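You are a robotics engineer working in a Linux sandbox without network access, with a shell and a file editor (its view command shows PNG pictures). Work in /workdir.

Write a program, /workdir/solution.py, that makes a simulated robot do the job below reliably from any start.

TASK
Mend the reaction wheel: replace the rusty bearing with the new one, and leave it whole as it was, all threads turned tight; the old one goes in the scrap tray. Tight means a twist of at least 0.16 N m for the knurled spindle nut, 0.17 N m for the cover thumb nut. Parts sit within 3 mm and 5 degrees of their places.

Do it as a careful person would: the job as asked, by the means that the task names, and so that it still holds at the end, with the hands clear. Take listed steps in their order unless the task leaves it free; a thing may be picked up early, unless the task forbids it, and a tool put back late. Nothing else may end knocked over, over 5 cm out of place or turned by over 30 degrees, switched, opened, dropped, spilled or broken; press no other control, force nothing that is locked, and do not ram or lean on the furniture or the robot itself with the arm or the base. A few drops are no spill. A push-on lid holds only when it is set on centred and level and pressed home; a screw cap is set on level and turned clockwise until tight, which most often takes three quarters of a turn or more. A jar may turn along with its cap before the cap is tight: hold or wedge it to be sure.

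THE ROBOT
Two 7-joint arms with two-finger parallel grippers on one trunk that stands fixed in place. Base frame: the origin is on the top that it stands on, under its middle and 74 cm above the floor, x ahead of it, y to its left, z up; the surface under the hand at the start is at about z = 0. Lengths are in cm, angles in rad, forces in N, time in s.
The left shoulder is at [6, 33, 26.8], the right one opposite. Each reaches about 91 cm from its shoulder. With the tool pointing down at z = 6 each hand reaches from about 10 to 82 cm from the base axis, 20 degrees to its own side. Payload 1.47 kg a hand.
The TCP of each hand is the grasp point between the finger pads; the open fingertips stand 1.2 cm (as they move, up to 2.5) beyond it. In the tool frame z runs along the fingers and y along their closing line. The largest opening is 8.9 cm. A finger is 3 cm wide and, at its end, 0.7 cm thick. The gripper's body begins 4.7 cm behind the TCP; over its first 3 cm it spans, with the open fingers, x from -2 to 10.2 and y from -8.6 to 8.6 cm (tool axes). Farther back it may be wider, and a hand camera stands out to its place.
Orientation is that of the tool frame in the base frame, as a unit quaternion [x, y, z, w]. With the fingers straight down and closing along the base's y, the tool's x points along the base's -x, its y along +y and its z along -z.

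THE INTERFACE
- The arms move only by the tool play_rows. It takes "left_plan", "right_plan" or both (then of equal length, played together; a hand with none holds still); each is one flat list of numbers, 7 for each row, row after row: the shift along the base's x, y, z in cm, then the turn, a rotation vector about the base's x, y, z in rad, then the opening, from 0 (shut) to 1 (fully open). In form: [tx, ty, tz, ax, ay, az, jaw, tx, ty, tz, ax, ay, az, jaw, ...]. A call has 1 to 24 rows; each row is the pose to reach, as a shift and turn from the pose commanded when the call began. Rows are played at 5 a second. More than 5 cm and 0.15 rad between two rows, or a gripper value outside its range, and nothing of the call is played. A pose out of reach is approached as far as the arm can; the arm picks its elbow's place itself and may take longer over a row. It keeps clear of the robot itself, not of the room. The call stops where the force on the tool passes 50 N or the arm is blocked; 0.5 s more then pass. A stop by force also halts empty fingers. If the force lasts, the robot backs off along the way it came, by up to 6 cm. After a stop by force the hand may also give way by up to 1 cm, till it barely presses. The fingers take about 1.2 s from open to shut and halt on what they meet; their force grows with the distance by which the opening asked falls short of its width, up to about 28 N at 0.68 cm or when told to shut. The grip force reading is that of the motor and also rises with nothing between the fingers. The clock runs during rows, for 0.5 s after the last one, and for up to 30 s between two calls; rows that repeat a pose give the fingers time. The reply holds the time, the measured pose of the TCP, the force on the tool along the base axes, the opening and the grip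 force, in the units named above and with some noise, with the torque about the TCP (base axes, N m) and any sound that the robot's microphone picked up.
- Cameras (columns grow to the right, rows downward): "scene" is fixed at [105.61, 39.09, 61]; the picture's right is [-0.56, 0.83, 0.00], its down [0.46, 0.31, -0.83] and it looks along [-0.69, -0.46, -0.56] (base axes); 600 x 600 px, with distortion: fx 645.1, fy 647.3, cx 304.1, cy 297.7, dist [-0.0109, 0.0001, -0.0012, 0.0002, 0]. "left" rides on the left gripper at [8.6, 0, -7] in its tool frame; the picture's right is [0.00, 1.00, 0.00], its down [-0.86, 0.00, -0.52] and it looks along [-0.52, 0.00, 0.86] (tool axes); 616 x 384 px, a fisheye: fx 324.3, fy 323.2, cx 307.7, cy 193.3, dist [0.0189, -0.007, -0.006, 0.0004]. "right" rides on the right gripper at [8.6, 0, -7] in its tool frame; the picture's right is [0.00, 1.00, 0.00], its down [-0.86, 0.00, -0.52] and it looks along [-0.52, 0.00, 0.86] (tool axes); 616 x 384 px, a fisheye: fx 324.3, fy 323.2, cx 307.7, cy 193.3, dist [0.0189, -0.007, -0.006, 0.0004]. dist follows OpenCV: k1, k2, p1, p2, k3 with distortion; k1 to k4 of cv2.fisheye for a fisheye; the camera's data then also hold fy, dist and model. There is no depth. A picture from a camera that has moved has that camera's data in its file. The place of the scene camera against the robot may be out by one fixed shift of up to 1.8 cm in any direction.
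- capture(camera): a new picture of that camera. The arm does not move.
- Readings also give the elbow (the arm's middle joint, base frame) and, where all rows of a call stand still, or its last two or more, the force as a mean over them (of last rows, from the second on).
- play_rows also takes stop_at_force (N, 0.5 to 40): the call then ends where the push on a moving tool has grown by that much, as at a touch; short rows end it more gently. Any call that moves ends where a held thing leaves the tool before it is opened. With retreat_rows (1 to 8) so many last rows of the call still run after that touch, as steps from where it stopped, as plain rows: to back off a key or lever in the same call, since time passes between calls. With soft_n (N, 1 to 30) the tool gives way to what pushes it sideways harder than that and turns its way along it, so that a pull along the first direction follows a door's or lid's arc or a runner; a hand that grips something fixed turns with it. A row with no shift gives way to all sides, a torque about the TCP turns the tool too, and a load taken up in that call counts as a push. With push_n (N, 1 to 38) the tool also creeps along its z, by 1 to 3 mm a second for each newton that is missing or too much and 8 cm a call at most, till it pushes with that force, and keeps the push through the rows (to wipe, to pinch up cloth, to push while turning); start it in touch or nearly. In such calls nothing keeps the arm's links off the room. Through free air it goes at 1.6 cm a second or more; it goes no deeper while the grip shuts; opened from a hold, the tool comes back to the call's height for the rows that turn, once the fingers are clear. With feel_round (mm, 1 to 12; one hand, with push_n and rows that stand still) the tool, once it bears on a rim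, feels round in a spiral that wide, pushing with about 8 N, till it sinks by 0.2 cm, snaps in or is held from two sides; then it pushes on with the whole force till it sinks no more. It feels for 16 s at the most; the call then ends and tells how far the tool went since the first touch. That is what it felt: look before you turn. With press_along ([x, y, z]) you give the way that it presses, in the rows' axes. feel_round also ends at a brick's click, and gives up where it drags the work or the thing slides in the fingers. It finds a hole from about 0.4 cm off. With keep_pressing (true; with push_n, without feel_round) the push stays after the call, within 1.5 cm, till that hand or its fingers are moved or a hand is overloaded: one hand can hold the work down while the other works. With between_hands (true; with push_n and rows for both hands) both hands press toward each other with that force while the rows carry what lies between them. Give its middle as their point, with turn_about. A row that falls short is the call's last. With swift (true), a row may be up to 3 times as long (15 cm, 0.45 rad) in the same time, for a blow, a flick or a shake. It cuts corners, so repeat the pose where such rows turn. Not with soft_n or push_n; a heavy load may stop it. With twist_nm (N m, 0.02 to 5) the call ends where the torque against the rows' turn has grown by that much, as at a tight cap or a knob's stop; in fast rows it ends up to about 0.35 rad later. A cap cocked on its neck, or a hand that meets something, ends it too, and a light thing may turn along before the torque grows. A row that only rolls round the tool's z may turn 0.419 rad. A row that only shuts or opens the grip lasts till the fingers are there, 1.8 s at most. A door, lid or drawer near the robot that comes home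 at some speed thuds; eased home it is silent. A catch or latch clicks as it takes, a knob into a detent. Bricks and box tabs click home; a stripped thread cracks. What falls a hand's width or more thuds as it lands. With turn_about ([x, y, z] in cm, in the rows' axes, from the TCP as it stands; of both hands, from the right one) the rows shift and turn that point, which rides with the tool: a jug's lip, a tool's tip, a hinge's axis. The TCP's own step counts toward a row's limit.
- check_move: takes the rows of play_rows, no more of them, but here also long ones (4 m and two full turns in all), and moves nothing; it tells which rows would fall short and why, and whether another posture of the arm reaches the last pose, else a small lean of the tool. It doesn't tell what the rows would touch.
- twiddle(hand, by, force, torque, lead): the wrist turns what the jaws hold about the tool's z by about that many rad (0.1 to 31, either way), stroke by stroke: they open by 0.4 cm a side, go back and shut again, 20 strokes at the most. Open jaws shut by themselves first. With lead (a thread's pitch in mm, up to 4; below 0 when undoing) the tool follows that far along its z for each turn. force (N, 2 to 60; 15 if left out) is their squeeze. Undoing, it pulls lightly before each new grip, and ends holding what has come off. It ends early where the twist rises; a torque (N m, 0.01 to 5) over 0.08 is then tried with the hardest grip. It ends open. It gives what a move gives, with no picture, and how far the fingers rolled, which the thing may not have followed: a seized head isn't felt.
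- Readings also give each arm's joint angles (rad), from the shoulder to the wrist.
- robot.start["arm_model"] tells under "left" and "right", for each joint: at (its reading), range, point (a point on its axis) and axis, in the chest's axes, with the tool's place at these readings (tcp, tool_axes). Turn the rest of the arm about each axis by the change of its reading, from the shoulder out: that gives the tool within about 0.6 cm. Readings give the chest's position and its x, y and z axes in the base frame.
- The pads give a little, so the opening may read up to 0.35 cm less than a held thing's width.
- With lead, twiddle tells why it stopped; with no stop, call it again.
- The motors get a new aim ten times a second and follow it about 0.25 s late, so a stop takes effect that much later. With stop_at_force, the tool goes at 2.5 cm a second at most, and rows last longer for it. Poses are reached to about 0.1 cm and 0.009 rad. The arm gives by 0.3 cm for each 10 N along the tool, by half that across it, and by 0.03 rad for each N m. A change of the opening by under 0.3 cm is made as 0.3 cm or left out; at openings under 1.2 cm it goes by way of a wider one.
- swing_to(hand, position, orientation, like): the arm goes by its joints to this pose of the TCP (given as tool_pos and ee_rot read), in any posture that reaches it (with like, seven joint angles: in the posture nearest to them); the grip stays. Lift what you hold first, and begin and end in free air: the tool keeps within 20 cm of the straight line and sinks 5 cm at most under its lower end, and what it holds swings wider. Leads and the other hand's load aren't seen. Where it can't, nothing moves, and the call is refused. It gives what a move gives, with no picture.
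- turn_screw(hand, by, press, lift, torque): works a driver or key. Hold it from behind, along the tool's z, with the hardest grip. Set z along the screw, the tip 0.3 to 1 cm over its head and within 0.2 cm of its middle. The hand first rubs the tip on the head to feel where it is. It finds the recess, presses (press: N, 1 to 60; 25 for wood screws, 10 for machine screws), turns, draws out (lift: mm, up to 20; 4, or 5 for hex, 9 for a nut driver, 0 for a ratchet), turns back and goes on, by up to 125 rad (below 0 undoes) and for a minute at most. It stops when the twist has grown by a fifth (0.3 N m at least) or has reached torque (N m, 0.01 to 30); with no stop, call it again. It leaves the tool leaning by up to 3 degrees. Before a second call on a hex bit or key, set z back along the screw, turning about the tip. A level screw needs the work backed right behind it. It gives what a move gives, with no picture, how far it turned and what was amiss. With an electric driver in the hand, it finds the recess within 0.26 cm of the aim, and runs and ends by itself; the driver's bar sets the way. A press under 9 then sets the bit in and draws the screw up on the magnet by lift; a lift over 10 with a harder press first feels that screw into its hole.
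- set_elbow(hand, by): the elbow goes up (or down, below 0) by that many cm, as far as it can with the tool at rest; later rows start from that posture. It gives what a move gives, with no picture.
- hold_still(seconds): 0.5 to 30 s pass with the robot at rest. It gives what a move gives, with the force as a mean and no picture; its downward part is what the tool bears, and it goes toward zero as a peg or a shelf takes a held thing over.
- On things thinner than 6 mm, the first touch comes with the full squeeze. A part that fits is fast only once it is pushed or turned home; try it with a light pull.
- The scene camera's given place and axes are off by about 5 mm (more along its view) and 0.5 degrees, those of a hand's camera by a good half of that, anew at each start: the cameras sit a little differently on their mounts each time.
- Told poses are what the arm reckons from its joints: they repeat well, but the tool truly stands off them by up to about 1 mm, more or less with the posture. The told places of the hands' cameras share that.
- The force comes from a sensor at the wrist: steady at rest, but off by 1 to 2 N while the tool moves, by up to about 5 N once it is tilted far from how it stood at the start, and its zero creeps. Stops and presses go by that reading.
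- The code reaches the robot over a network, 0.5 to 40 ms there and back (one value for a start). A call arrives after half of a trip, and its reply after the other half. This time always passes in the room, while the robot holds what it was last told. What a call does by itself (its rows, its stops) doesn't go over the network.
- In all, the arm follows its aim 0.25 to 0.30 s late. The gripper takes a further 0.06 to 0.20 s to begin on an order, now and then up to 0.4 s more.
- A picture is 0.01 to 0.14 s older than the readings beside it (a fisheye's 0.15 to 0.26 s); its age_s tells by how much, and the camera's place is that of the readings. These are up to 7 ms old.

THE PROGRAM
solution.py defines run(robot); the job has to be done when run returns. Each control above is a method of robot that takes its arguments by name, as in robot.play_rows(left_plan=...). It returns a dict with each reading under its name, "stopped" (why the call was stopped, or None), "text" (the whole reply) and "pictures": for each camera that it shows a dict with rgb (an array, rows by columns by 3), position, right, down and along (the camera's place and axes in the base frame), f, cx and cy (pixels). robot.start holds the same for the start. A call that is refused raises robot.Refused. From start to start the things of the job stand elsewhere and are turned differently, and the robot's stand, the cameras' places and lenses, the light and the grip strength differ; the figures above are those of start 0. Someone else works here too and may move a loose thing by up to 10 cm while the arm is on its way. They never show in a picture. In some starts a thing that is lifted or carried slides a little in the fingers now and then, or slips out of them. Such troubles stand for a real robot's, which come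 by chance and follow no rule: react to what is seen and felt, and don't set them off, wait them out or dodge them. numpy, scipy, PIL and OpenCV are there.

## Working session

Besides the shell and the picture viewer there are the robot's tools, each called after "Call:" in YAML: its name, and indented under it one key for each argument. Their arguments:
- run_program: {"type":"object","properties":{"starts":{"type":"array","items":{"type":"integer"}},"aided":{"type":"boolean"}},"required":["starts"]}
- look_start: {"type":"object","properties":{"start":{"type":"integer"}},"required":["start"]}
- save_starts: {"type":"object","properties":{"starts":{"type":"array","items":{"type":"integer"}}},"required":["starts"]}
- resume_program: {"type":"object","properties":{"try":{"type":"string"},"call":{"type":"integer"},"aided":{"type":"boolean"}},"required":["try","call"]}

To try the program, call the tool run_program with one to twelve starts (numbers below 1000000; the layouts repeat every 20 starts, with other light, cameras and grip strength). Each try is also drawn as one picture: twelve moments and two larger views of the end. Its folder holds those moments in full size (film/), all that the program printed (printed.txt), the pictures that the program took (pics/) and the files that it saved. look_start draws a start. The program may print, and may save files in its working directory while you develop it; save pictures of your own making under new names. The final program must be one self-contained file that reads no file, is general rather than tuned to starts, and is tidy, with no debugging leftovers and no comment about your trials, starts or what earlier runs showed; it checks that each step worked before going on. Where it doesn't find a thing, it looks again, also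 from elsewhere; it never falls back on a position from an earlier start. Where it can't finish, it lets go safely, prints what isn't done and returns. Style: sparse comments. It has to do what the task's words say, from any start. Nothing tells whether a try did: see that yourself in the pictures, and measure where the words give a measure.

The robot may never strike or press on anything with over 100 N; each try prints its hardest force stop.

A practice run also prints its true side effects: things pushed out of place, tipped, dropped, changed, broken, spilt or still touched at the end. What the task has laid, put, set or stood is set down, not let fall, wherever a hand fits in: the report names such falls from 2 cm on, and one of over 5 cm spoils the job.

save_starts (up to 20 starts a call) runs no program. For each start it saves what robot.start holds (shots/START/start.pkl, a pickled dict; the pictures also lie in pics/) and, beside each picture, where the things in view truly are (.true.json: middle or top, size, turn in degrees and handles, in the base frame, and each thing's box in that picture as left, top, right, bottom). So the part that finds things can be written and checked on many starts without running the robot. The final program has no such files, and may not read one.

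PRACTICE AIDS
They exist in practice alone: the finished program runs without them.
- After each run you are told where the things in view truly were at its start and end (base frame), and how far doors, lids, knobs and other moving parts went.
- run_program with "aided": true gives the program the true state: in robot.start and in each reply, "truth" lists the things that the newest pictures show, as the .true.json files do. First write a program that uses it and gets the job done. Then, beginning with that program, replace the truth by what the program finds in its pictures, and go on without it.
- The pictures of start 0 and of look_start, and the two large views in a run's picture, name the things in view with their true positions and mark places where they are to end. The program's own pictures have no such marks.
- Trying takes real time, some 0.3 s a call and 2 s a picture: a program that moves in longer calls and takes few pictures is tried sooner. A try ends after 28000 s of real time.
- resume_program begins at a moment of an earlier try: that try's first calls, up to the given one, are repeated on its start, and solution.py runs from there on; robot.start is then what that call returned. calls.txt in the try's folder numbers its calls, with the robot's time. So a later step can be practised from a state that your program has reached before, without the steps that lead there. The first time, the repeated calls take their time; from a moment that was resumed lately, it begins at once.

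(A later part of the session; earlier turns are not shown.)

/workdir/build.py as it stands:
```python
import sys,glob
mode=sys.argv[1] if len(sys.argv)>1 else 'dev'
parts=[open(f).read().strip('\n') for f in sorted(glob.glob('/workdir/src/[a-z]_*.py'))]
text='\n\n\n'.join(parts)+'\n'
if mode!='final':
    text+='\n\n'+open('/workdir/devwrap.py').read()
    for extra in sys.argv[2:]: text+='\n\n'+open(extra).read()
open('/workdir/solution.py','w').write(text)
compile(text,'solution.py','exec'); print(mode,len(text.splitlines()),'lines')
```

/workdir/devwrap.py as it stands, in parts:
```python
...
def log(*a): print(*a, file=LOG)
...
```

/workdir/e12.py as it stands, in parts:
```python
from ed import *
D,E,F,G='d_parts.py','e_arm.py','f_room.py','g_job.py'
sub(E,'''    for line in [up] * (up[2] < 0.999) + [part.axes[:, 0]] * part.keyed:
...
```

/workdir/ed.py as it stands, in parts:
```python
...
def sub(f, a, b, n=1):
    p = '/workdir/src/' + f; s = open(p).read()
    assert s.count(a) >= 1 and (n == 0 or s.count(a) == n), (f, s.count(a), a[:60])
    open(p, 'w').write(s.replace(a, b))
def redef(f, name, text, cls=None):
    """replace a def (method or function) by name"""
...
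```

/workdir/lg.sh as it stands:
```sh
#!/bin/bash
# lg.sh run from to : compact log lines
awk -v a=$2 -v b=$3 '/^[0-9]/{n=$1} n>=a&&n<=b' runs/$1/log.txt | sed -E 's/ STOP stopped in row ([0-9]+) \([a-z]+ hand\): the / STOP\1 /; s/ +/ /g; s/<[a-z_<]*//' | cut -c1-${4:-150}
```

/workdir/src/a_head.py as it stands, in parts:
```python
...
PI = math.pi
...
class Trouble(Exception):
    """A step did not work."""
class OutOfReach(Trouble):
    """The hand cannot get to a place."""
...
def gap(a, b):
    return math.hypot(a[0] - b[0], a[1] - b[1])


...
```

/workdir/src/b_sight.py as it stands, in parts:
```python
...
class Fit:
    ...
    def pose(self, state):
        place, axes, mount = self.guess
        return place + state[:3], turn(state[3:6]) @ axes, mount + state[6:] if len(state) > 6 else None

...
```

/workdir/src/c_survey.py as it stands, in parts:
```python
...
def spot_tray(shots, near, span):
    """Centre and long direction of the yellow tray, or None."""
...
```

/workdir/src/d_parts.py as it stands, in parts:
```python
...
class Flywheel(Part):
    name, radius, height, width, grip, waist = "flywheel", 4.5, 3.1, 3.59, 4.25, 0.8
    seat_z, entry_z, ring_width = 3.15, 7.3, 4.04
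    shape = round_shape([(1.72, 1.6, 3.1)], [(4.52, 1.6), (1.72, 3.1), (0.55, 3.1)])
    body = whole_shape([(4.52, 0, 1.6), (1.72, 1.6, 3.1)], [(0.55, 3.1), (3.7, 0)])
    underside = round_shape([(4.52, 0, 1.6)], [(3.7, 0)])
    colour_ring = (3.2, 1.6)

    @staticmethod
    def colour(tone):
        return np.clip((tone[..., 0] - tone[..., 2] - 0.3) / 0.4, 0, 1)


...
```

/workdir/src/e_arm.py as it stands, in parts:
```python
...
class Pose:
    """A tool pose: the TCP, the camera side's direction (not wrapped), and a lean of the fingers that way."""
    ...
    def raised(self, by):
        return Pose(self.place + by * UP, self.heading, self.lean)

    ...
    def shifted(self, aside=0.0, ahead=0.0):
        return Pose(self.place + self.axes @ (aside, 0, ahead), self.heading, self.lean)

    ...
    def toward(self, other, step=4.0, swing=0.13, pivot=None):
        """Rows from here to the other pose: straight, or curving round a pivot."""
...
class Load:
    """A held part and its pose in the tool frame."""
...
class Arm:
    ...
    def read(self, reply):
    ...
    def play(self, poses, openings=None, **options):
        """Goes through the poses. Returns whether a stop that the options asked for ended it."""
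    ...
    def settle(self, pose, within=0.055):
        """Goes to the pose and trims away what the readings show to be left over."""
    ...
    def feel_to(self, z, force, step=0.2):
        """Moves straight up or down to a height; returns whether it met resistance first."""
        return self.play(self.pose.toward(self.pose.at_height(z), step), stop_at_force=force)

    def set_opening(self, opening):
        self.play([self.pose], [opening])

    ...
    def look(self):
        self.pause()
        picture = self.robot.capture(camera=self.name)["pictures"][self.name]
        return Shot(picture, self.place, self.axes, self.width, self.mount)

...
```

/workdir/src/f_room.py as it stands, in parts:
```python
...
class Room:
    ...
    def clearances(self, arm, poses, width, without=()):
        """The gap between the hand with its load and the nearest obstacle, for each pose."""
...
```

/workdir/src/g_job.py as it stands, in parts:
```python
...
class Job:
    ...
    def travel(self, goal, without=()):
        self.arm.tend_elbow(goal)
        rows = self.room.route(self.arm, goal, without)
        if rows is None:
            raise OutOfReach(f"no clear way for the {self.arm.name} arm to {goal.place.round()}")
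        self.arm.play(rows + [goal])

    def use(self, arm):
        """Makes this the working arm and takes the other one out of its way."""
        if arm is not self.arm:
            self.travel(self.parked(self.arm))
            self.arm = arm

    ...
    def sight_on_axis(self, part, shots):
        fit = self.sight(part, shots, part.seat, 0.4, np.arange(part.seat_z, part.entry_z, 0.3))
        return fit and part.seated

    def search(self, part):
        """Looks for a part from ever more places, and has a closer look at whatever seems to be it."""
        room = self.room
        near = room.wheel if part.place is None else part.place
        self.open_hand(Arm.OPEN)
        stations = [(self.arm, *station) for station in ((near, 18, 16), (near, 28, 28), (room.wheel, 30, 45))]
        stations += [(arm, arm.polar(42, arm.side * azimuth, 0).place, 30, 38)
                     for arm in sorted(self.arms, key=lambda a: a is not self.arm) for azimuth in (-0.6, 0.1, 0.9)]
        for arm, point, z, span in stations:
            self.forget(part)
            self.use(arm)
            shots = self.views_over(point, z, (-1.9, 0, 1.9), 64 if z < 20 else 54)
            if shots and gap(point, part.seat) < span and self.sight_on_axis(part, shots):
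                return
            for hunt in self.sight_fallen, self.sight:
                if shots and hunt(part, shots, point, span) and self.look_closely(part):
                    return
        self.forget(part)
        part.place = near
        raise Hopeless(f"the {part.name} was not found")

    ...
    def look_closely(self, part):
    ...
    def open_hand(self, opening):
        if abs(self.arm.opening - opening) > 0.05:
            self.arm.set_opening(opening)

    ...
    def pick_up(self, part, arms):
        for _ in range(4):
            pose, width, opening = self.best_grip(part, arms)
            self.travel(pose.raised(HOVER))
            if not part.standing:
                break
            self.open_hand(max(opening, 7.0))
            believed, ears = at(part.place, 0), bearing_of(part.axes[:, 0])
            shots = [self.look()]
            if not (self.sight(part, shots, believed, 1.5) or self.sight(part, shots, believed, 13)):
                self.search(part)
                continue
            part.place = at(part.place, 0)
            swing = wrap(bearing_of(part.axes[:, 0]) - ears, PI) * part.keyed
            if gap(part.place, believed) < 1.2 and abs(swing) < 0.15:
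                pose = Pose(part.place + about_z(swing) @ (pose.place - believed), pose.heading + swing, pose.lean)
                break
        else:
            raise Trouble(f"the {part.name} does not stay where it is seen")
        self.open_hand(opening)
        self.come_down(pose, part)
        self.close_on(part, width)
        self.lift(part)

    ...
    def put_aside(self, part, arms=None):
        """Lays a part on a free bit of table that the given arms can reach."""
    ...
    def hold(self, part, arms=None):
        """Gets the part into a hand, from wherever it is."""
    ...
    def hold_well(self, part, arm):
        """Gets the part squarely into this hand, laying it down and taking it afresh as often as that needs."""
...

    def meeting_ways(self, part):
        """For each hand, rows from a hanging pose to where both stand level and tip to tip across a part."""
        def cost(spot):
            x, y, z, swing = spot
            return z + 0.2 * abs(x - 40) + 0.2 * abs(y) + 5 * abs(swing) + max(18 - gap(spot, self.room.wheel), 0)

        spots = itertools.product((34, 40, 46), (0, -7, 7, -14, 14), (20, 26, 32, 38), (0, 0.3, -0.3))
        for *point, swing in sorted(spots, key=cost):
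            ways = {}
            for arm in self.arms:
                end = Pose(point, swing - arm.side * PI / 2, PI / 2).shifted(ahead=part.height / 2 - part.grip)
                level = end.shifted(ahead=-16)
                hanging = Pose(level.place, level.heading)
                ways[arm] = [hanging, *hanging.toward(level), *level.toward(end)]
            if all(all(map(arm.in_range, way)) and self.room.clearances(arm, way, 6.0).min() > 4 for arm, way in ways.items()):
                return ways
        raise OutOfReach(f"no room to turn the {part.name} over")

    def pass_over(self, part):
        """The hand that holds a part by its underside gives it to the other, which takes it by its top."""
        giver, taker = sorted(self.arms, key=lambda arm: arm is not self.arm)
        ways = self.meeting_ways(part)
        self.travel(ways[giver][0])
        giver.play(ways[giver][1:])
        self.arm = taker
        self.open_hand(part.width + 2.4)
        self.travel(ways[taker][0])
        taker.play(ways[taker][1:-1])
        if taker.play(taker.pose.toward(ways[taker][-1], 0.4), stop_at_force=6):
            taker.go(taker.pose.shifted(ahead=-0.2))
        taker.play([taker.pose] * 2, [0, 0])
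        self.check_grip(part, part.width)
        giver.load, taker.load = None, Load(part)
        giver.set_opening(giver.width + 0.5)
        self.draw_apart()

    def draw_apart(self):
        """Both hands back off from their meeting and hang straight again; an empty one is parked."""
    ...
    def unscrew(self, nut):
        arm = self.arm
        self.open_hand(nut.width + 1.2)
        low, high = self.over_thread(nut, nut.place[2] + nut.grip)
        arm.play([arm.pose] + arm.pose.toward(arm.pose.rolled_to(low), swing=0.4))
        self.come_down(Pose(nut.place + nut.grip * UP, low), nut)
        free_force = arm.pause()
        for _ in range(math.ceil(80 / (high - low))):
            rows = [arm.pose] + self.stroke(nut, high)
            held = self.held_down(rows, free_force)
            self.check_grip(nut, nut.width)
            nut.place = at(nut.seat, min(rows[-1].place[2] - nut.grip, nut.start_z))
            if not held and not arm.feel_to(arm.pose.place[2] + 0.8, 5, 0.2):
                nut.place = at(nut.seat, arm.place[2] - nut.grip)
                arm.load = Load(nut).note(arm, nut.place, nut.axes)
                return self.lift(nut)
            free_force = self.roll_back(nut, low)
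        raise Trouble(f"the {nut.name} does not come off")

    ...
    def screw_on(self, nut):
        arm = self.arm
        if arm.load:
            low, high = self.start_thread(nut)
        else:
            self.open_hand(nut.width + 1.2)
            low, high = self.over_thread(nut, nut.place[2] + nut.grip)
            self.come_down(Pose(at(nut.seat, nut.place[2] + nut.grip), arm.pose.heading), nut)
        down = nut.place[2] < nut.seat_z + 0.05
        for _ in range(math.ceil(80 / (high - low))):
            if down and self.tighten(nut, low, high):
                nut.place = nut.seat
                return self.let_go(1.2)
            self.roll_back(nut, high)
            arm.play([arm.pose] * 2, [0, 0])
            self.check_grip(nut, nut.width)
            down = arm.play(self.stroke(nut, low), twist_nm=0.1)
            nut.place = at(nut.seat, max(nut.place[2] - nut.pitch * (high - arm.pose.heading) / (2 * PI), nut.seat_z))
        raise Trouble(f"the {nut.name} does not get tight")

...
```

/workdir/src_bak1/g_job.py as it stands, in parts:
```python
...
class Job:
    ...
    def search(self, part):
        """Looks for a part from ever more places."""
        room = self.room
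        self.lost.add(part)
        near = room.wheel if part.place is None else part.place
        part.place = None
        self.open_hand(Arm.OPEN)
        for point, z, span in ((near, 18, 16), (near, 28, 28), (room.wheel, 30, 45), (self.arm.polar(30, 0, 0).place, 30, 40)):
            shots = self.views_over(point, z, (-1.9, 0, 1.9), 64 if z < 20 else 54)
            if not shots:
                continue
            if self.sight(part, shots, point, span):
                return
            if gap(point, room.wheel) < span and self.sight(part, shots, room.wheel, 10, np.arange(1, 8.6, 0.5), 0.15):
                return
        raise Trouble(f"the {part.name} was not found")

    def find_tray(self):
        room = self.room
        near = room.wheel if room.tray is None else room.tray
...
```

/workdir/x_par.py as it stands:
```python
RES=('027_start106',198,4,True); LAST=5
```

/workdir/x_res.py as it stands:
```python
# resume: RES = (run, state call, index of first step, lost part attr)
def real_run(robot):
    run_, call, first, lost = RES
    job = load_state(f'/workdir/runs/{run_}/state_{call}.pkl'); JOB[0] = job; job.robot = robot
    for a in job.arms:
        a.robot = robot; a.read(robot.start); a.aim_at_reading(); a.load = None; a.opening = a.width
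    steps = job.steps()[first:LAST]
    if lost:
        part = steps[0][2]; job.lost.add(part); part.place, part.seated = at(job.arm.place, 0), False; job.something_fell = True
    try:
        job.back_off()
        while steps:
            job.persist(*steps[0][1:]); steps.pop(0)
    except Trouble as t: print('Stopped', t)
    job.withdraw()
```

```bash
cd /workdir && ./lg.sh 032_start106 1 60 190 | grep -v "views_over"
```

```text
1 388 l set_opening 1 [19.69 12.43 13.29] h-1.02 l0.002 F[0.3 0.2 0.3] T[-0.01 0.07 -0.02] w1.00 j-0.19 e52 
=== STEP put_aside flywheel call 1 real 1 cpu 0
2 390 l set_opening 1 [19.69 12.43 13.28] h-1.02 l0.002 F[0.2 0.2 0.3] T[-0.01 0.04 -0.02] w8.88 j-0.19 e52 
4 392 l travel 10 [19.71 12.46 17.99] h-2.88 l0.006 F[0.2 0.2 0.0] T[0.01 0.03 0.00] w8.88 j-1.77 e51 
5 393 l pause hold [19.71 12.47 17.98] h-2.88 l0.006 F[0.3 0.0 -0.0] T[0.02 0.03 0.00] w8.88 j-1.77 e51 
8 396 l travel 8 [19.71 12.44 18.02] h-0.98 l0.002 F[0.2 0.0 0.1] T[0.00 0.02 -0.01] w8.88 j-0.17 e50 
9 397 l pause hold [19.71 12.43 18.02] h-0.99 l0.002 F[0.1 0.1 -0.1] T[-0.04 0.04 -0.02] w8.88 j-0.17 e50 
12 399 l travel 8 [19.69 12.44 18.01] h0.92 l0.004 F[0.1 -0.0 0.1] T[-0.02 0.06 -0.01] w8.88 j1.43 e47 
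13 400 l pause hold [19.69 12.43 18.02] h0.91 l0.004 F[0.3 0.1 0.1] T[-0.02 0.04 -0.01] w8.88 j1.43 e47 
 sight flywheel shot 2 span 0.4 NONE err [19.27 21.26 1.80] yaw -31.0 tilt 18 BAD
 fallen flywheel shot 2 n 3 span 16 at [13.86 -4.27 2.87] tilt 18 sup 0.60 err [-0.04 -0.07 -0.03] yaw -31.0 tilt 18
16 404 l travel 9 [13.87 -4.26 14.89] h0.34 l0.004 F[0.4 -0.3 -0.2] T[-0.05 0.00 0.00] w8.88 j1.35 e54 
17 406 l pause hold [13.88 -4.25 14.90] h0.34 l0.004 F[0.2 0.2 0.2] T[-0.03 0.03 0.00] w8.88 j1.35 e54 
20 408 l travel 8 [13.88 -4.26 14.87] h-1.36 l0.004 F[0.1 -0.1 0.1] T[0.05 0.03 0.00] w8.88 j-0.19 e56 
21 409 l pause hold [13.88 -4.26 14.88] h-1.36 l0.004 F[0.1 -0.1 0.0] T[0.04 0.03 -0.01] w8.88 j-0.19 e56 
24 411 l travel 8 [13.84 -4.25 14.89] h-3.06 l0.003 F[0.2 -0.1 -0.1] T[0.04 0.02 -0.01] w8.88 j-1.81 e56 
25 412 l pause hold [13.85 -4.25 14.89] h-3.06 l0.003 F[0.2 -0.2 -0.1] T[0.02 0.01 -0.01] w8.88 j-1.81 e56 
 fallen flywheel shot 5 n 3 span 3.3499999999999996 at [13.89 -4.24 2.90] tilt 18 sup 0.59 err [-0.01 -0.04 0.00] yaw -31.0 tilt 18
29 419 l travel 24 [13.81 -4.30 14.89] h0.03 l0.299 F[0.1 0.1 0.4] T[-0.03 0.04 0.01] w8.88 j1.11 e49 
30 421 l travel 7 [13.07 -4.34 12.49] h0.14 l0.308 F[0.2 -0.2 -0.1] T[0.01 0.03 0.01] w8.88 j1.23 e49 
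31 422 l set_opening 1 [13.07 -4.34 12.49] h0.14 l0.308 F[0.2 0.2 0.2] T[-0.03 0.00 -0.01] w4.80 j1.23 e49 
32 423 l settle 3 [13.07 -4.37 9.30] h0.14 l0.308 F[0.3 0.1 0.5] T[-0.02 0.07 0.00] w4.80 j1.24 e49 
33 426 l feel_to 9 stop_=7 [13.04 -4.35 5.48] h0.14 l0.308 F[0.1 0.2 0.1] T[-0.03 0.01 -0.01] w4.80 j1.36 e51 
34 427 l close_on 2 [13.04 -4.31 5.53] h0.14 l0.308 F[-0.2 0.1 0.8] T[-0.07 0.05 0.01] w3.64 j1.35 e51 
35 428 l lift 2 [13.06 -4.31 8.91] h0.14 l0.306 F[0.4 -0.1 -4.7] T[0.00 0.11 0.01] w3.56 j1.35 e51 
38 434 l travel 24 [14.65 7.65 8.66] h-1.23 l0.003 F[0.3 -0.2 -4.7] T[0.05 0.06 -0.01] w3.56 j0.43 e53 
39 436 l travel 5 [14.19 10.57 7.93] h-1.22 l0.002 F[0.3 0.2 -4.7] T[0.04 0.03 0.01] w3.56 j0.45 e51 
40 436 l pause hold [14.19 10.57 7.93] h-1.22 l0.002 F[0.3 -0.3 -4.7] T[0.04 0.07 0.01] w3.56 j0.45 e51 
 held flywheel offset [0.02 0.00 4.31] err [0.10 -0.05 0.17] yaw -110.0 tilt 2
 check_load True shot 6 [0.02 0.00 4.31] lean 0.000 err [0.10 -0.05 0.17] yaw -110.0 tilt 2
42 437 l lay_down 1 [14.19 10.57 7.93] h-1.22 l0.002 F[0.3 -0.3 -4.7] T[0.07 0.06 0.01] w3.56 j0.45 e51 
43 439 l feel_to 7 stop_=5 [14.13 10.62 5.04] h-1.22 l0.002 F[0.3 -0.3 -5.2] T[0.07 0.04 0.01] w3.56 j0.44 e54 
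44 441 l feel_to 9 stop_=3.5 [14.17 10.57 4.53] h-1.22 l0.002 F[0.5 0.1 -5.1] T[-0.01 0.07 0.00] w3.52 j0.41 e54 STOP6 force on the tool changed 
45 442 l set_opening 1 [14.17 10.58 4.52] h-1.22 l0.002 F[0.3 -0.1 -1.2] T[0.01 0.04 0.01] w5.12 j0.41 e54 
46 444 l let_go 7 [14.17 10.64 11.51] h-1.22 l0.002 F[0.2 0.3 0.2] T[-0.01 0.10 0.01] w5.12 j0.40 e50 
47 445 l pause hold [14.17 10.65 11.50] h-1.22 l0.002 F[0.3 0.1 0.1] T[0.01 0.06 0.02] w5.12 j0.40 e50 
 sight flywheel shot 7 span 2.0 at [14.26 10.57 -0.01] yaw 0.0 sup 0.62 n 146 err [0.06 -0.03 -0.06] yaw -110.0 tilt 0
 laid flywheel tilt 0 err [0.06 -0.03 -0.05] yaw -110.0 tilt 0
49 447 l feel_to 4 stop_=14 [14.18 10.58 13.00] h-1.22 l0.003 F[0.4 0.1 -0.2] T[-0.02 0.06 0.01] w5.12 j0.40 e49 
51 452 l travel><withdraw 24 [28.97 52.39 37.95] h0.70 l0.002 F[0.7 0.4 0.1] T[-0.01 0.05 0.01] w5.12 j1.01 e39 
END calls 51 real 56 cpu 5
```

View /workdir/runs/032_start106/film.png

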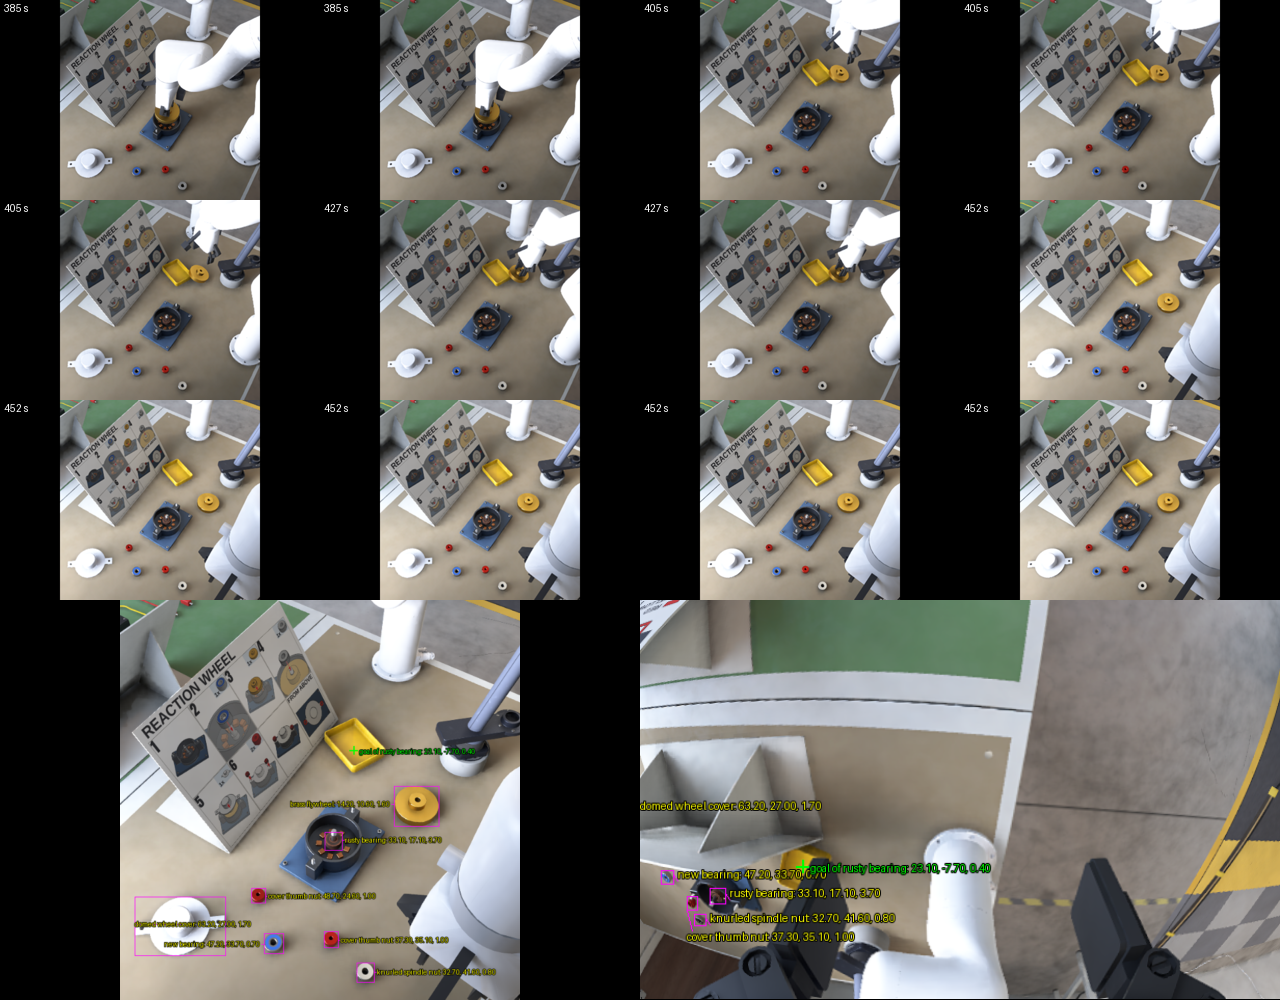

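```bash
cd /workdir && cat > x_flip.py <<'EOF'
# test set-up: put the flywheel on its head, then let the job go on
def invert(job, part):
    job.hold(part)
    giver, taker = sorted(job.arms, key=lambda arm: arm is not job.arm)
    ways = job.meeting_ways(part)
    job.travel(ways[giver][0]); giver.play(ways[giver][1:])
    job.arm = taker; job.open_hand(4.64); job.travel(ways[taker][0]); taker.play(ways[taker][1:-1])
    taker.play(taker.pose.toward(ways[taker][-1], 0.4), stop_at_force=6)
    job.look()
    taker.play([taker.pose] * 2, [0, 0])
    giver.load, taker.load = None, Load(part, 4.04)
    giver.set_opening(giver.width + 0.5); job.draw_apart()
    real = Job.check_load, Job.check_laid; Job.check_load = Job.check_laid = lambda *a: True
    lg = Job.let_go; Job.let_go = lambda s, spread: lg(s, 0.6)
    job.put_aside(part, job.arms)
    Job.check_load, Job.check_laid = real; Job.let_go = lg
    job.lost.add(part); job.use(job.main); log('INVERTED', part.place)
_persist = Job.persist
def _p(self, step, part):
    if part is self.flywheel and step.__name__ in INVERT:
        if step.__name__ == 'put_on': self.hold_well(part, self.main)
        invert(self, part)
    return _persist(self, step, part)
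Job.persist = _p
INVERT = ('put_aside', 'put_on')
EOF
echo "RES=('027_start100',0,4,False); LAST=8" > x_par.py; grep "=== STEP" runs/027_start100/log.txt | head -6;  grep "=== STEP" runs/027_start104/log.txt | head -6
```

```text
=== STEP put_aside thumb nut call 54 real 103 cpu 11
=== STEP put_aside thumb nut call 93 real 211 cpu 12
=== STEP put_aside cover call 133 real 299 cpu 13
=== STEP put_aside spindle nut call 154 real 322 cpu 14
=== STEP put_aside flywheel call 194 real 397 cpu 15
=== STEP scrap rusty bearing call 216 real 419 cpu 15
=== STEP put_aside thumb nut call 54 real 102 cpu 12
=== STEP put_aside thumb nut call 94 real 218 cpu 12
=== STEP put_aside cover call 133 real 302 cpu 13
=== STEP put_aside spindle nut call 154 real 324 cpu 14
=== STEP put_aside flywheel call 194 real 403 cpu 15
=== STEP scrap rusty bearing call 215 real 425 cpu 15
```

```bash
cd /workdir && echo "RES=('027_start100',194,4,False); LAST=8" > x_par.py; python3 build.py dev x_res.py x_par.py x_flip.py
```

```text
dev 2219 lines
```

Call:
resume_program:
  try: "027_start100"
  call: 194
  aided: true

```text
start 100: the program ran to its end; ended at 935 s after 459 calls; force stops 0; side effects: none; picture: runs/033_start100/film.png
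truly, at the start (base frame, cm): new bearing middle [66.8, 2.5, 0.7], turned -43.0 degrees; domed wheel cover middle [55.5, 3.7, 6.9], turned -180.0 degrees; cover thumb nut middle [62.3, 3.7, 6.6], turned -180.0 degrees; cover thumb nut middle [48.7, 3.7, 6.6], turned -180.0 degrees; scrap top [29.2, -13.7, 0.4], turned -144.0 degrees; leaflet middle [65.1, -21.0, 13.3], turned -167.0 degrees; scrap tray middle [29.2, -13.7, 1.3], turned -144.0 degrees; wiring chart middle [55.5, -53.6, 13.3], turned 0.0 degrees
truly, at the end (base frame, cm): 
the fingers met something at the flywheel
the fingers met something at the flywheel
the fingers met something at the flywheel
the fingers met something at the flywheel
the fingers met something at the flywheel
the fingers met something at the flywheel
the fingers met something at the flywheel
the fingers met something at the flywheel
the fingers met something at the flywheel
the fingers met something at the flywheel
the fingers met something at the flywheel
the fingers met something at the flywheel
Stopped giving up on the flywheel
```

```bash
cd /workdir; ./lg.sh 033_start100 1 110 190 | grep -v "pause" | awk 'NR>8' | head -75
```

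```text
11 385 l close_on 2 [55.57 3.70 7.45] h-0.53 l0.004 F[0.5 0.2 0.2] T[-0.05 0.06 0.01] w3.60 j-0.06 e49 
12 388 l feel_to 12 stop_=14 [55.55 3.69 12.16] h-0.53 l0.004 F[0.7 0.4 -5.0] T[-0.06 0.11 0.01] w3.60 j-0.05 e50 
13 389 l lift 1 [55.50 3.74 13.33] h-0.53 l0.006 F[0.2 0.4 -4.7] T[-0.05 0.04 0.01] w3.60 j-0.04 e50 
15 392 l travel 13 [33.91 18.67 20.01] h-1.57 l0.004 F[0.1 0.1 -5.0] T[-0.02 0.02 -0.01] w3.60 j-1.02 e54 
16 396 l invert 17 [33.95 2.62 19.95] h-1.11 l1.567 F[0.2 0.9 -6.9] T[-0.15 0.01 -0.02] w3.60 j-2.56 e32 
17 397 r set_opening 1 [28.97 -52.32 37.99] h-0.70 l0.004 F[0.1 0.0 -0.3] T[-0.01 0.02 0.00] w4.65 j0.32 e52 
19 403 r travel 24 [33.94 -18.73 20.01] h1.57 l0.002 F[0.1 0.0 -0.2] T[-0.02 0.02 0.00] w4.65 j-0.95 e54 
20 404 r travel 2 [33.93 -18.73 20.03] h1.57 l0.004 F[0.0 0.0 -0.2] T[-0.01 0.03 -0.01] w4.65 j-0.95 e54 
21 408 r invert 16 [33.87 -6.64 20.03] h-1.57 l1.577 F[0.7 0.6 0.0] T[0.01 0.01 0.12] w4.65 j-2.12 e29 
22 410 r invert 10 stop_=6 [34.17 -2.91 19.98] h0.00 l1.571 F[1.1 -4.8 -0.9] T[-0.01 0.01 -0.07] w4.68 j-2.14 e26 
25 413 r invert 2 [33.99 -2.81 19.98] h0.00 l1.571 F[1.2 -3.4 -0.2] T[0.04 0.01 0.06] w4.09 j-2.13 e26 
26 414 l set_opening 1 [33.96 2.64 20.04] h0.00 l1.571 F[-0.5 2.7 -2.5] T[-0.25 0.00 0.05] w4.09 j-2.57 e32 
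27 416 l draw_apart 7 [33.91 16.65 20.00] h0.00 l1.571 F[-0.3 1.1 -1.8] T[-0.25 0.01 0.03] w4.09 j-2.31 e42 
29 419 l travel 15 [33.98 16.73 19.98] h-1.57 l0.003 F[0.2 0.4 0.0] T[-0.09 0.04 0.01] w4.09 j-1.00 e55 
31 425 l travel 24 [28.87 52.32 38.02] h0.70 l0.002 F[0.7 0.2 0.4] T[-0.03 0.09 -0.01] w4.09 j0.23 e53 
32 426 l travel 2 [28.89 52.31 38.00] h0.70 l0.002 F[0.1 0.2 0.1] T[-0.01 -0.02 0.00] w4.09 j0.23 e53 
33 429 r draw_apart 7 [34.03 -16.72 20.06] h0.00 l1.571 F[0.9 0.2 -0.3] T[-0.10 -0.01 0.13] w4.09 j-2.04 e34 
34 430 r tend_elbow set_ by=25 [34.01 -16.66 20.02] h0.00 l1.571 F[0.9 0.5 -0.3] T[-0.08 0.01 0.14] w4.09 j-2.71 e55 REACH 
36 434 r travel 15 [34.06 -16.75 19.95] h1.57 l0.004 F[0.0 -0.4 -0.4] T[0.02 0.03 0.02] w4.09 j-1.11 e55 
39 438 r travel 14 [19.06 1.23 7.86] h1.21 l0.003 F[0.1 0.0 -0.5] T[0.02 0.03 0.00] w4.09 j-0.07 e56 
40 438 r lay_down 1 [19.06 1.23 7.85] h1.21 l0.003 F[0.3 -0.3 -0.5] T[0.02 0.02 0.00] w4.09 j-0.07 e56 
41 440 r feel_to 7 stop_=5 [19.08 1.21 4.90] h1.21 l0.003 F[-0.1 -0.1 -0.7] T[0.02 0.00 0.00] w4.09 j0.02 e56 
42 442 r feel_to 9 stop_=3.5 [19.10 1.22 4.39] h1.21 l0.002 F[-0.5 -0.6 -0.5] T[0.01 -0.04 0.03] w4.09 j0.04 e55 STOP6 force on the tool changed 
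43 444 r set_opening><la 1 [19.08 1.24 4.39] h1.21 l0.003 F[0.1 -0.1 -0.2] T[0.04 0.00 0.02] w4.59 j0.04 e55 
44 446 r let_go><lay_down<put_a 7 [19.06 1.19 11.30] h1.21 l0.002 F[0.1 -0.5 -0.4] T[0.02 0.04 0.01] w4.68 j-0.14 e56 
46 452 r travel 24 [28.89 -52.36 37.87] h-0.70 l0.002 F[0.2 -0.3 -0.3] T[0.04 0.04 0.01] w4.68 j0.26 e53 
47 452 r travel 1 [28.90 -52.32 37.87] h-0.70 l0.003 F[0.2 -0.3 -0.4] T[0.04 0.04 0.01] w4.68 j0.26 e53 
INVERTED [19.06 1.22 0. ]
=== STEP put_aside flywheel call 47 real 62 cpu 2
48 454 l set_opening 1 [28.88 52.31 37.99] h0.70 l0.002 F[-0.1 -0.1 0.0] T[0.01 -0.01 0.00] w8.87 j0.23 e53 
50 459 l travel 21 [19.02 1.28 18.03] h0.72 l0.003 F[0.4 -0.4 -0.4] T[0.03 0.04 0.00] w8.87 j1.19 e45 
53 462 l tend_elbow set_ by=25 [18.99 1.20 17.98] h0.72 l0.003 F[0.2 0.3 0.0] T[-0.04 0.05 0.00] w8.87 j1.83 e55 REACH 
55 464 l travel 8 [18.98 1.19 18.00] h-1.18 l0.002 F[0.2 0.1 0.2] T[-0.06 0.01 0.00] w8.87 j0.03 e55 
59 467 l travel 8 [18.98 1.15 18.00] h-3.08 l0.004 F[0.3 0.3 -0.1] T[0.00 0.05 0.01] w8.87 j-1.75 e55 
 fallen flywheel shot 3 n 3 span 16 at [19.07 1.13 1.55] tilt 180 sup 0.75 truth -
63 472 l travel 7 [18.97 1.15 13.53] h-2.88 l0.003 F[0.4 -0.1 -0.0] T[0.01 0.04 0.02] w8.87 j-1.58 e56 
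67 475 l travel 8 [18.99 1.16 13.55] h-1.18 l0.004 F[0.3 0.1 0.2] T[-0.02 0.07 0.00] w8.87 j0.04 e56 
71 478 l travel 8 [18.99 1.17 13.54] h0.52 l0.006 F[0.1 0.1 0.2] T[-0.03 0.01 0.01] w8.87 j1.67 e56 
 fallen flywheel shot 6 n 3 span 3.3499999999999996 at [19.05 1.11 1.55] tilt 180 sup 0.73 truth -
76 485 l travel 18 [18.94 1.16 11.23] h-1.18 l0.004 F[0.3 0.1 -0.2] T[-0.04 0.06 0.01] w8.87 j0.04 e56 
77 486 l set_opening 1 [18.94 1.17 11.23] h-1.18 l0.004 F[0.2 0.3 0.1] T[-0.07 0.05 0.00] w4.68 j0.04 e56 
78 487 l settle 3 [18.98 1.09 8.04] h-1.18 l0.002 F[0.2 0.0 0.4] T[0.00 0.04 0.02] w4.68 j0.03 e56 
79 488 l settle 2 [19.05 1.16 8.04] h-1.18 l0.004 F[0.0 0.2 0.3] T[-0.02 0.02 0.01] w4.68 j0.02 e56 
80 491 l feel_to 9 stop_=7 [19.06 1.12 4.66] h-1.18 l0.004 F[0.1 -0.1 0.2] T[0.03 0.02 0.00] w4.68 j0.01 e56 STOP9 force on the tool changed 
81 492 l feel_to 6 stop_=20 [18.98 1.15 7.66] h-1.18 l0.004 F[0.3 0.5 0.2] T[-0.07 0.04 0.01] w4.68 j0.02 e56 
!!! the fingers met something at the flywheel
82 496 l feel_to 14 stop_=14 [19.05 1.09 13.03] h-1.18 l0.004 F[0.2 0.2 -0.1] T[-0.02 0.03 0.00] w4.68 j0.03 e56 
83 497 l set_opening 1 [19.02 1.13 13.01] h-1.19 l0.004 F[0.2 0.3 0.1] T[-0.05 0.02 0.01] w8.87 j0.02 e56 
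85 500 l travel 10 [19.02 1.14 17.96] h0.71 l0.002 F[0.2 0.5 0.1] T[-0.07 0.04 0.00] w8.87 j1.83 e56 
89 503 l travel 8 [19.03 1.14 17.97] h-1.18 l0.006 F[0.2 0.2 0.1] T[0.01 0.04 0.00] w8.87 j0.04 e56 
93 506 l travel 8 [19.03 1.09 18.04] h-3.08 l0.004 F[0.6 0.4 0.1] T[-0.01 0.06 0.00] w8.87 j-1.76 e55 
 fallen flywheel shot 9 n 3 span 16 at [19.07 1.11 1.55] tilt 180 sup 0.72 err [0.07 0.01 -0.05] yaw -142.0 tilt 180
97 511 l travel 7 [19.06 1.13 13.57] h-2.88 l0.003 F[0.2 0.1 -0.1] T[-0.07 0.00 0.00] w8.87 j-1.59 e56 
101 514 l travel 8 [19.08 1.12 13.58] h-1.18 l0.003 F[0.4 0.2 0.1] T[0.00 0.08 0.00] w8.87 j0.03 e56 
105 518 l travel 8 [19.07 1.16 13.55] h0.52 l0.002 F[0.5 0.4 -0.1] T[-0.03 0.07 0.00] w8.87 j1.66 e56 
 fallen flywheel shot 12 n 3 span 3.3499999999999996 at [19.06 1.12 1.55] tilt 180 sup 0.74 err [0.06 0.02 -0.05] yaw -142.0 tilt 180
110 524 l travel 22 [19.03 1.13 11.30] h-1.79 l0.006 F[0.4 0.0 -0.1] T[-0.01 0.06 0.01] w8.87 j-0.54 e56 
```

View /workdir/runs/033_start100/film.png

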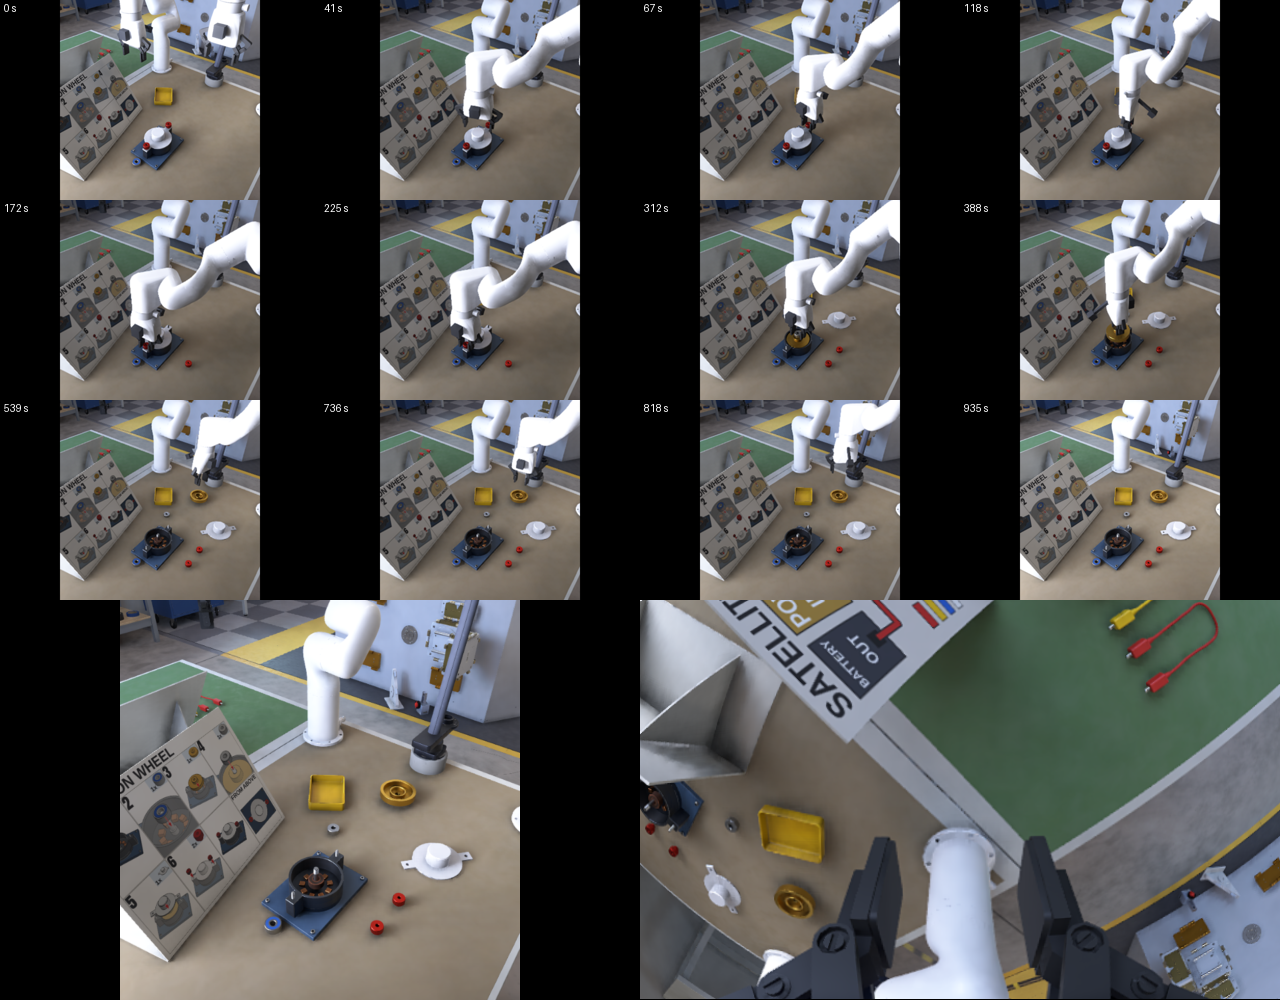

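```bash
cd /workdir && cat > e13.py <<'EOF'
from ed import *
D,E,F,G='d_parts.py','e_arm.py','f_room.py','g_job.py'
redef(G,'come_down','''
    def come_down(self, pose, part, width):
        """Brings the open fingers down round a part. Where they stop a little short, they centre it and go on."""
        arm, z = self.arm, pose.place[2]
        arm.settle(pose.raised(2.8 if part.tilt < 0.1 else 3.8), 0.06)
        if not arm.feel_to(z, 7, 0.45):
            return
        if arm.pose.place[2] < z + 0.6 and not part.seated:
            arm.play([arm.pose] * 2, [0, width + 0.3])
            arm.feel_to(z, 5)
            return
        arm.feel_to(arm.pose.place[2] + 3, 20, 0.5)
        if not part.seated:
            self.lost.add(part)
            self.failed_grips.append(pose)
        raise Trouble(f"the fingers met something at the {part.name}")
''')
sub(G,'self.come_down(pose, part)','self.come_down(pose, part, width)')
sub(G,'low), nut)','low), nut, nut.width)')
sub(G,'arm.pose.heading), nut)','arm.pose.heading), nut, nut.width)')
sub(E,'4.04','4.04',0) if False else None
sub(D,'3.15, 7.3, 4.04','3.15, 7.3, 4.08')
redef(G,'meeting_ways','''
    def meeting_ways(self, part):
        """For each hand, poses from hanging straight to where both stand level and tip to tip across a part."""
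        def cost(spot):
            x, y, z, swing = spot
            return z + 0.2 * abs(x - 40) + 0.2 * abs(y) + 5 * abs(swing) + max(18 - gap(spot, self.room.wheel), 0)

        spots = itertools.product((34, 40, 46), (0, -7, 7, -14, 14), (20, 26, 32, 38), (0, 0.3, -0.3))
        for *point, swing in sorted(spots, key=cost):
            ways = {}
            for arm in self.arms:
                end = Pose(point, swing - arm.side * PI / 2, PI / 2).shifted(ahead=part.height / 2 - part.grip)
                ways[arm] = [Pose(end.shifted(ahead=-16).place, end.heading, lean) for lean in np.linspace(0, PI / 2, 4)]
                ways[arm] += [end.shifted(ahead=-3), end]
            if all(all(map(arm.in_range, way)) and self.room.clearances(arm, way, 6.0).min() > 4 for arm, way in ways.items()):
                return ways
        raise OutOfReach(f"no room to turn the {part.name} over")
''')
sub(G,'''        self.travel(ways[giver][0])
        giver.play(ways[giver][1:])
''','''        for pose in ways[giver]:
            self.travel(pose)
''')
sub(G,'''        self.travel(ways[taker][0])
        taker.play(ways[taker][1:-1])
''','''        for pose in ways[taker][:-1]:
            self.travel(pose)
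''')
sub(G,'''            if shots and gap(point, part.seat) < span and self.sight_on_axis(part, shots):
                return
            for hunt in self.sight_fallen, self.sight:
                if shots and hunt(part, shots, point, span) and self.look_closely(part):
                    return
''','''            if not shots:
                continue
            if room.tray is not None:
                room.tray, room.tray_yaw = spot_tray(shots, room.tray, 11) or (room.tray, room.tray_yaw)
            if gap(point, part.seat) < span and self.sight_on_axis(part, shots):
                return
            for hunt in self.sight_fallen, self.sight:
                if hunt(part, shots, point, span) and self.look_closely(part):
                    return
''')
EOF
python3 e13.py; python3 - <<'EOF'
s=open('/workdir/x_flip.py').read()
s=s.replace("job.travel(ways[giver][0]); giver.play(ways[giver][1:])","[job.travel(p) for p in ways[giver]]").replace("job.travel(ways[taker][0]); taker.play(ways[taker][1:-1])","[job.travel(p) for p in ways[taker][:-1]]")
open('/workdir/x_flip.py','w').write(s)
EOF
python3 build.py dev x_res.py x_par.py x_flip.py
```

```text
dev 2227 lines
```

Call:
resume_program:
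  try: "027_start100"
  call: 194
  aided: true

```text
start 100: the program ran to its end; ended at 807 s after 330 calls; force stops 0; side effects: none; picture: runs/034_start100/film.png
truly, at the start (base frame, cm): new bearing middle [66.8, 2.5, 0.7], turned -43.0 degrees; domed wheel cover middle [55.5, 3.7, 6.9], turned -180.0 degrees; cover thumb nut middle [62.3, 3.7, 6.6], turned -180.0 degrees; cover thumb nut middle [48.7, 3.7, 6.6], turned -180.0 degrees; scrap top [29.2, -13.7, 0.4], turned -144.0 degrees; leaflet middle [65.1, -21.0, 13.3], turned -167.0 degrees; scrap tray middle [29.2, -13.7, 1.3], turned -144.0 degrees; wiring chart middle [55.5, -53.6, 13.3], turned 0.0 degrees
truly, at the end (base frame, cm): new bearing middle [55.5, 3.7, 3.7], turned -28.0 degrees; brass flywheel middle [25.6, -5.1, 1.6], turned -149.0 degrees; domed wheel cover middle [32.0, 9.2, 1.7], turned 138.0 degrees; knurled spindle nut middle [39.0, -4.3, 0.8], turned 139.0 degrees; cover thumb nut middle [47.5, 18.2, 1.0], turned -180.0 degrees; cover thumb nut middle [55.6, 18.2, 1.0], turned -165.0 degrees; rusty bearing middle [29.2, -13.7, 1.1], turned 146.0 degrees; scrap top [29.4, -14.0, 0.4], turned -146.0 degrees; wiring chart middle [55.5, -53.6, 13.3], turned 0.0 degrees
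the fingers missed the new bearing
Stopped the flywheel slipped out of the fingers
```

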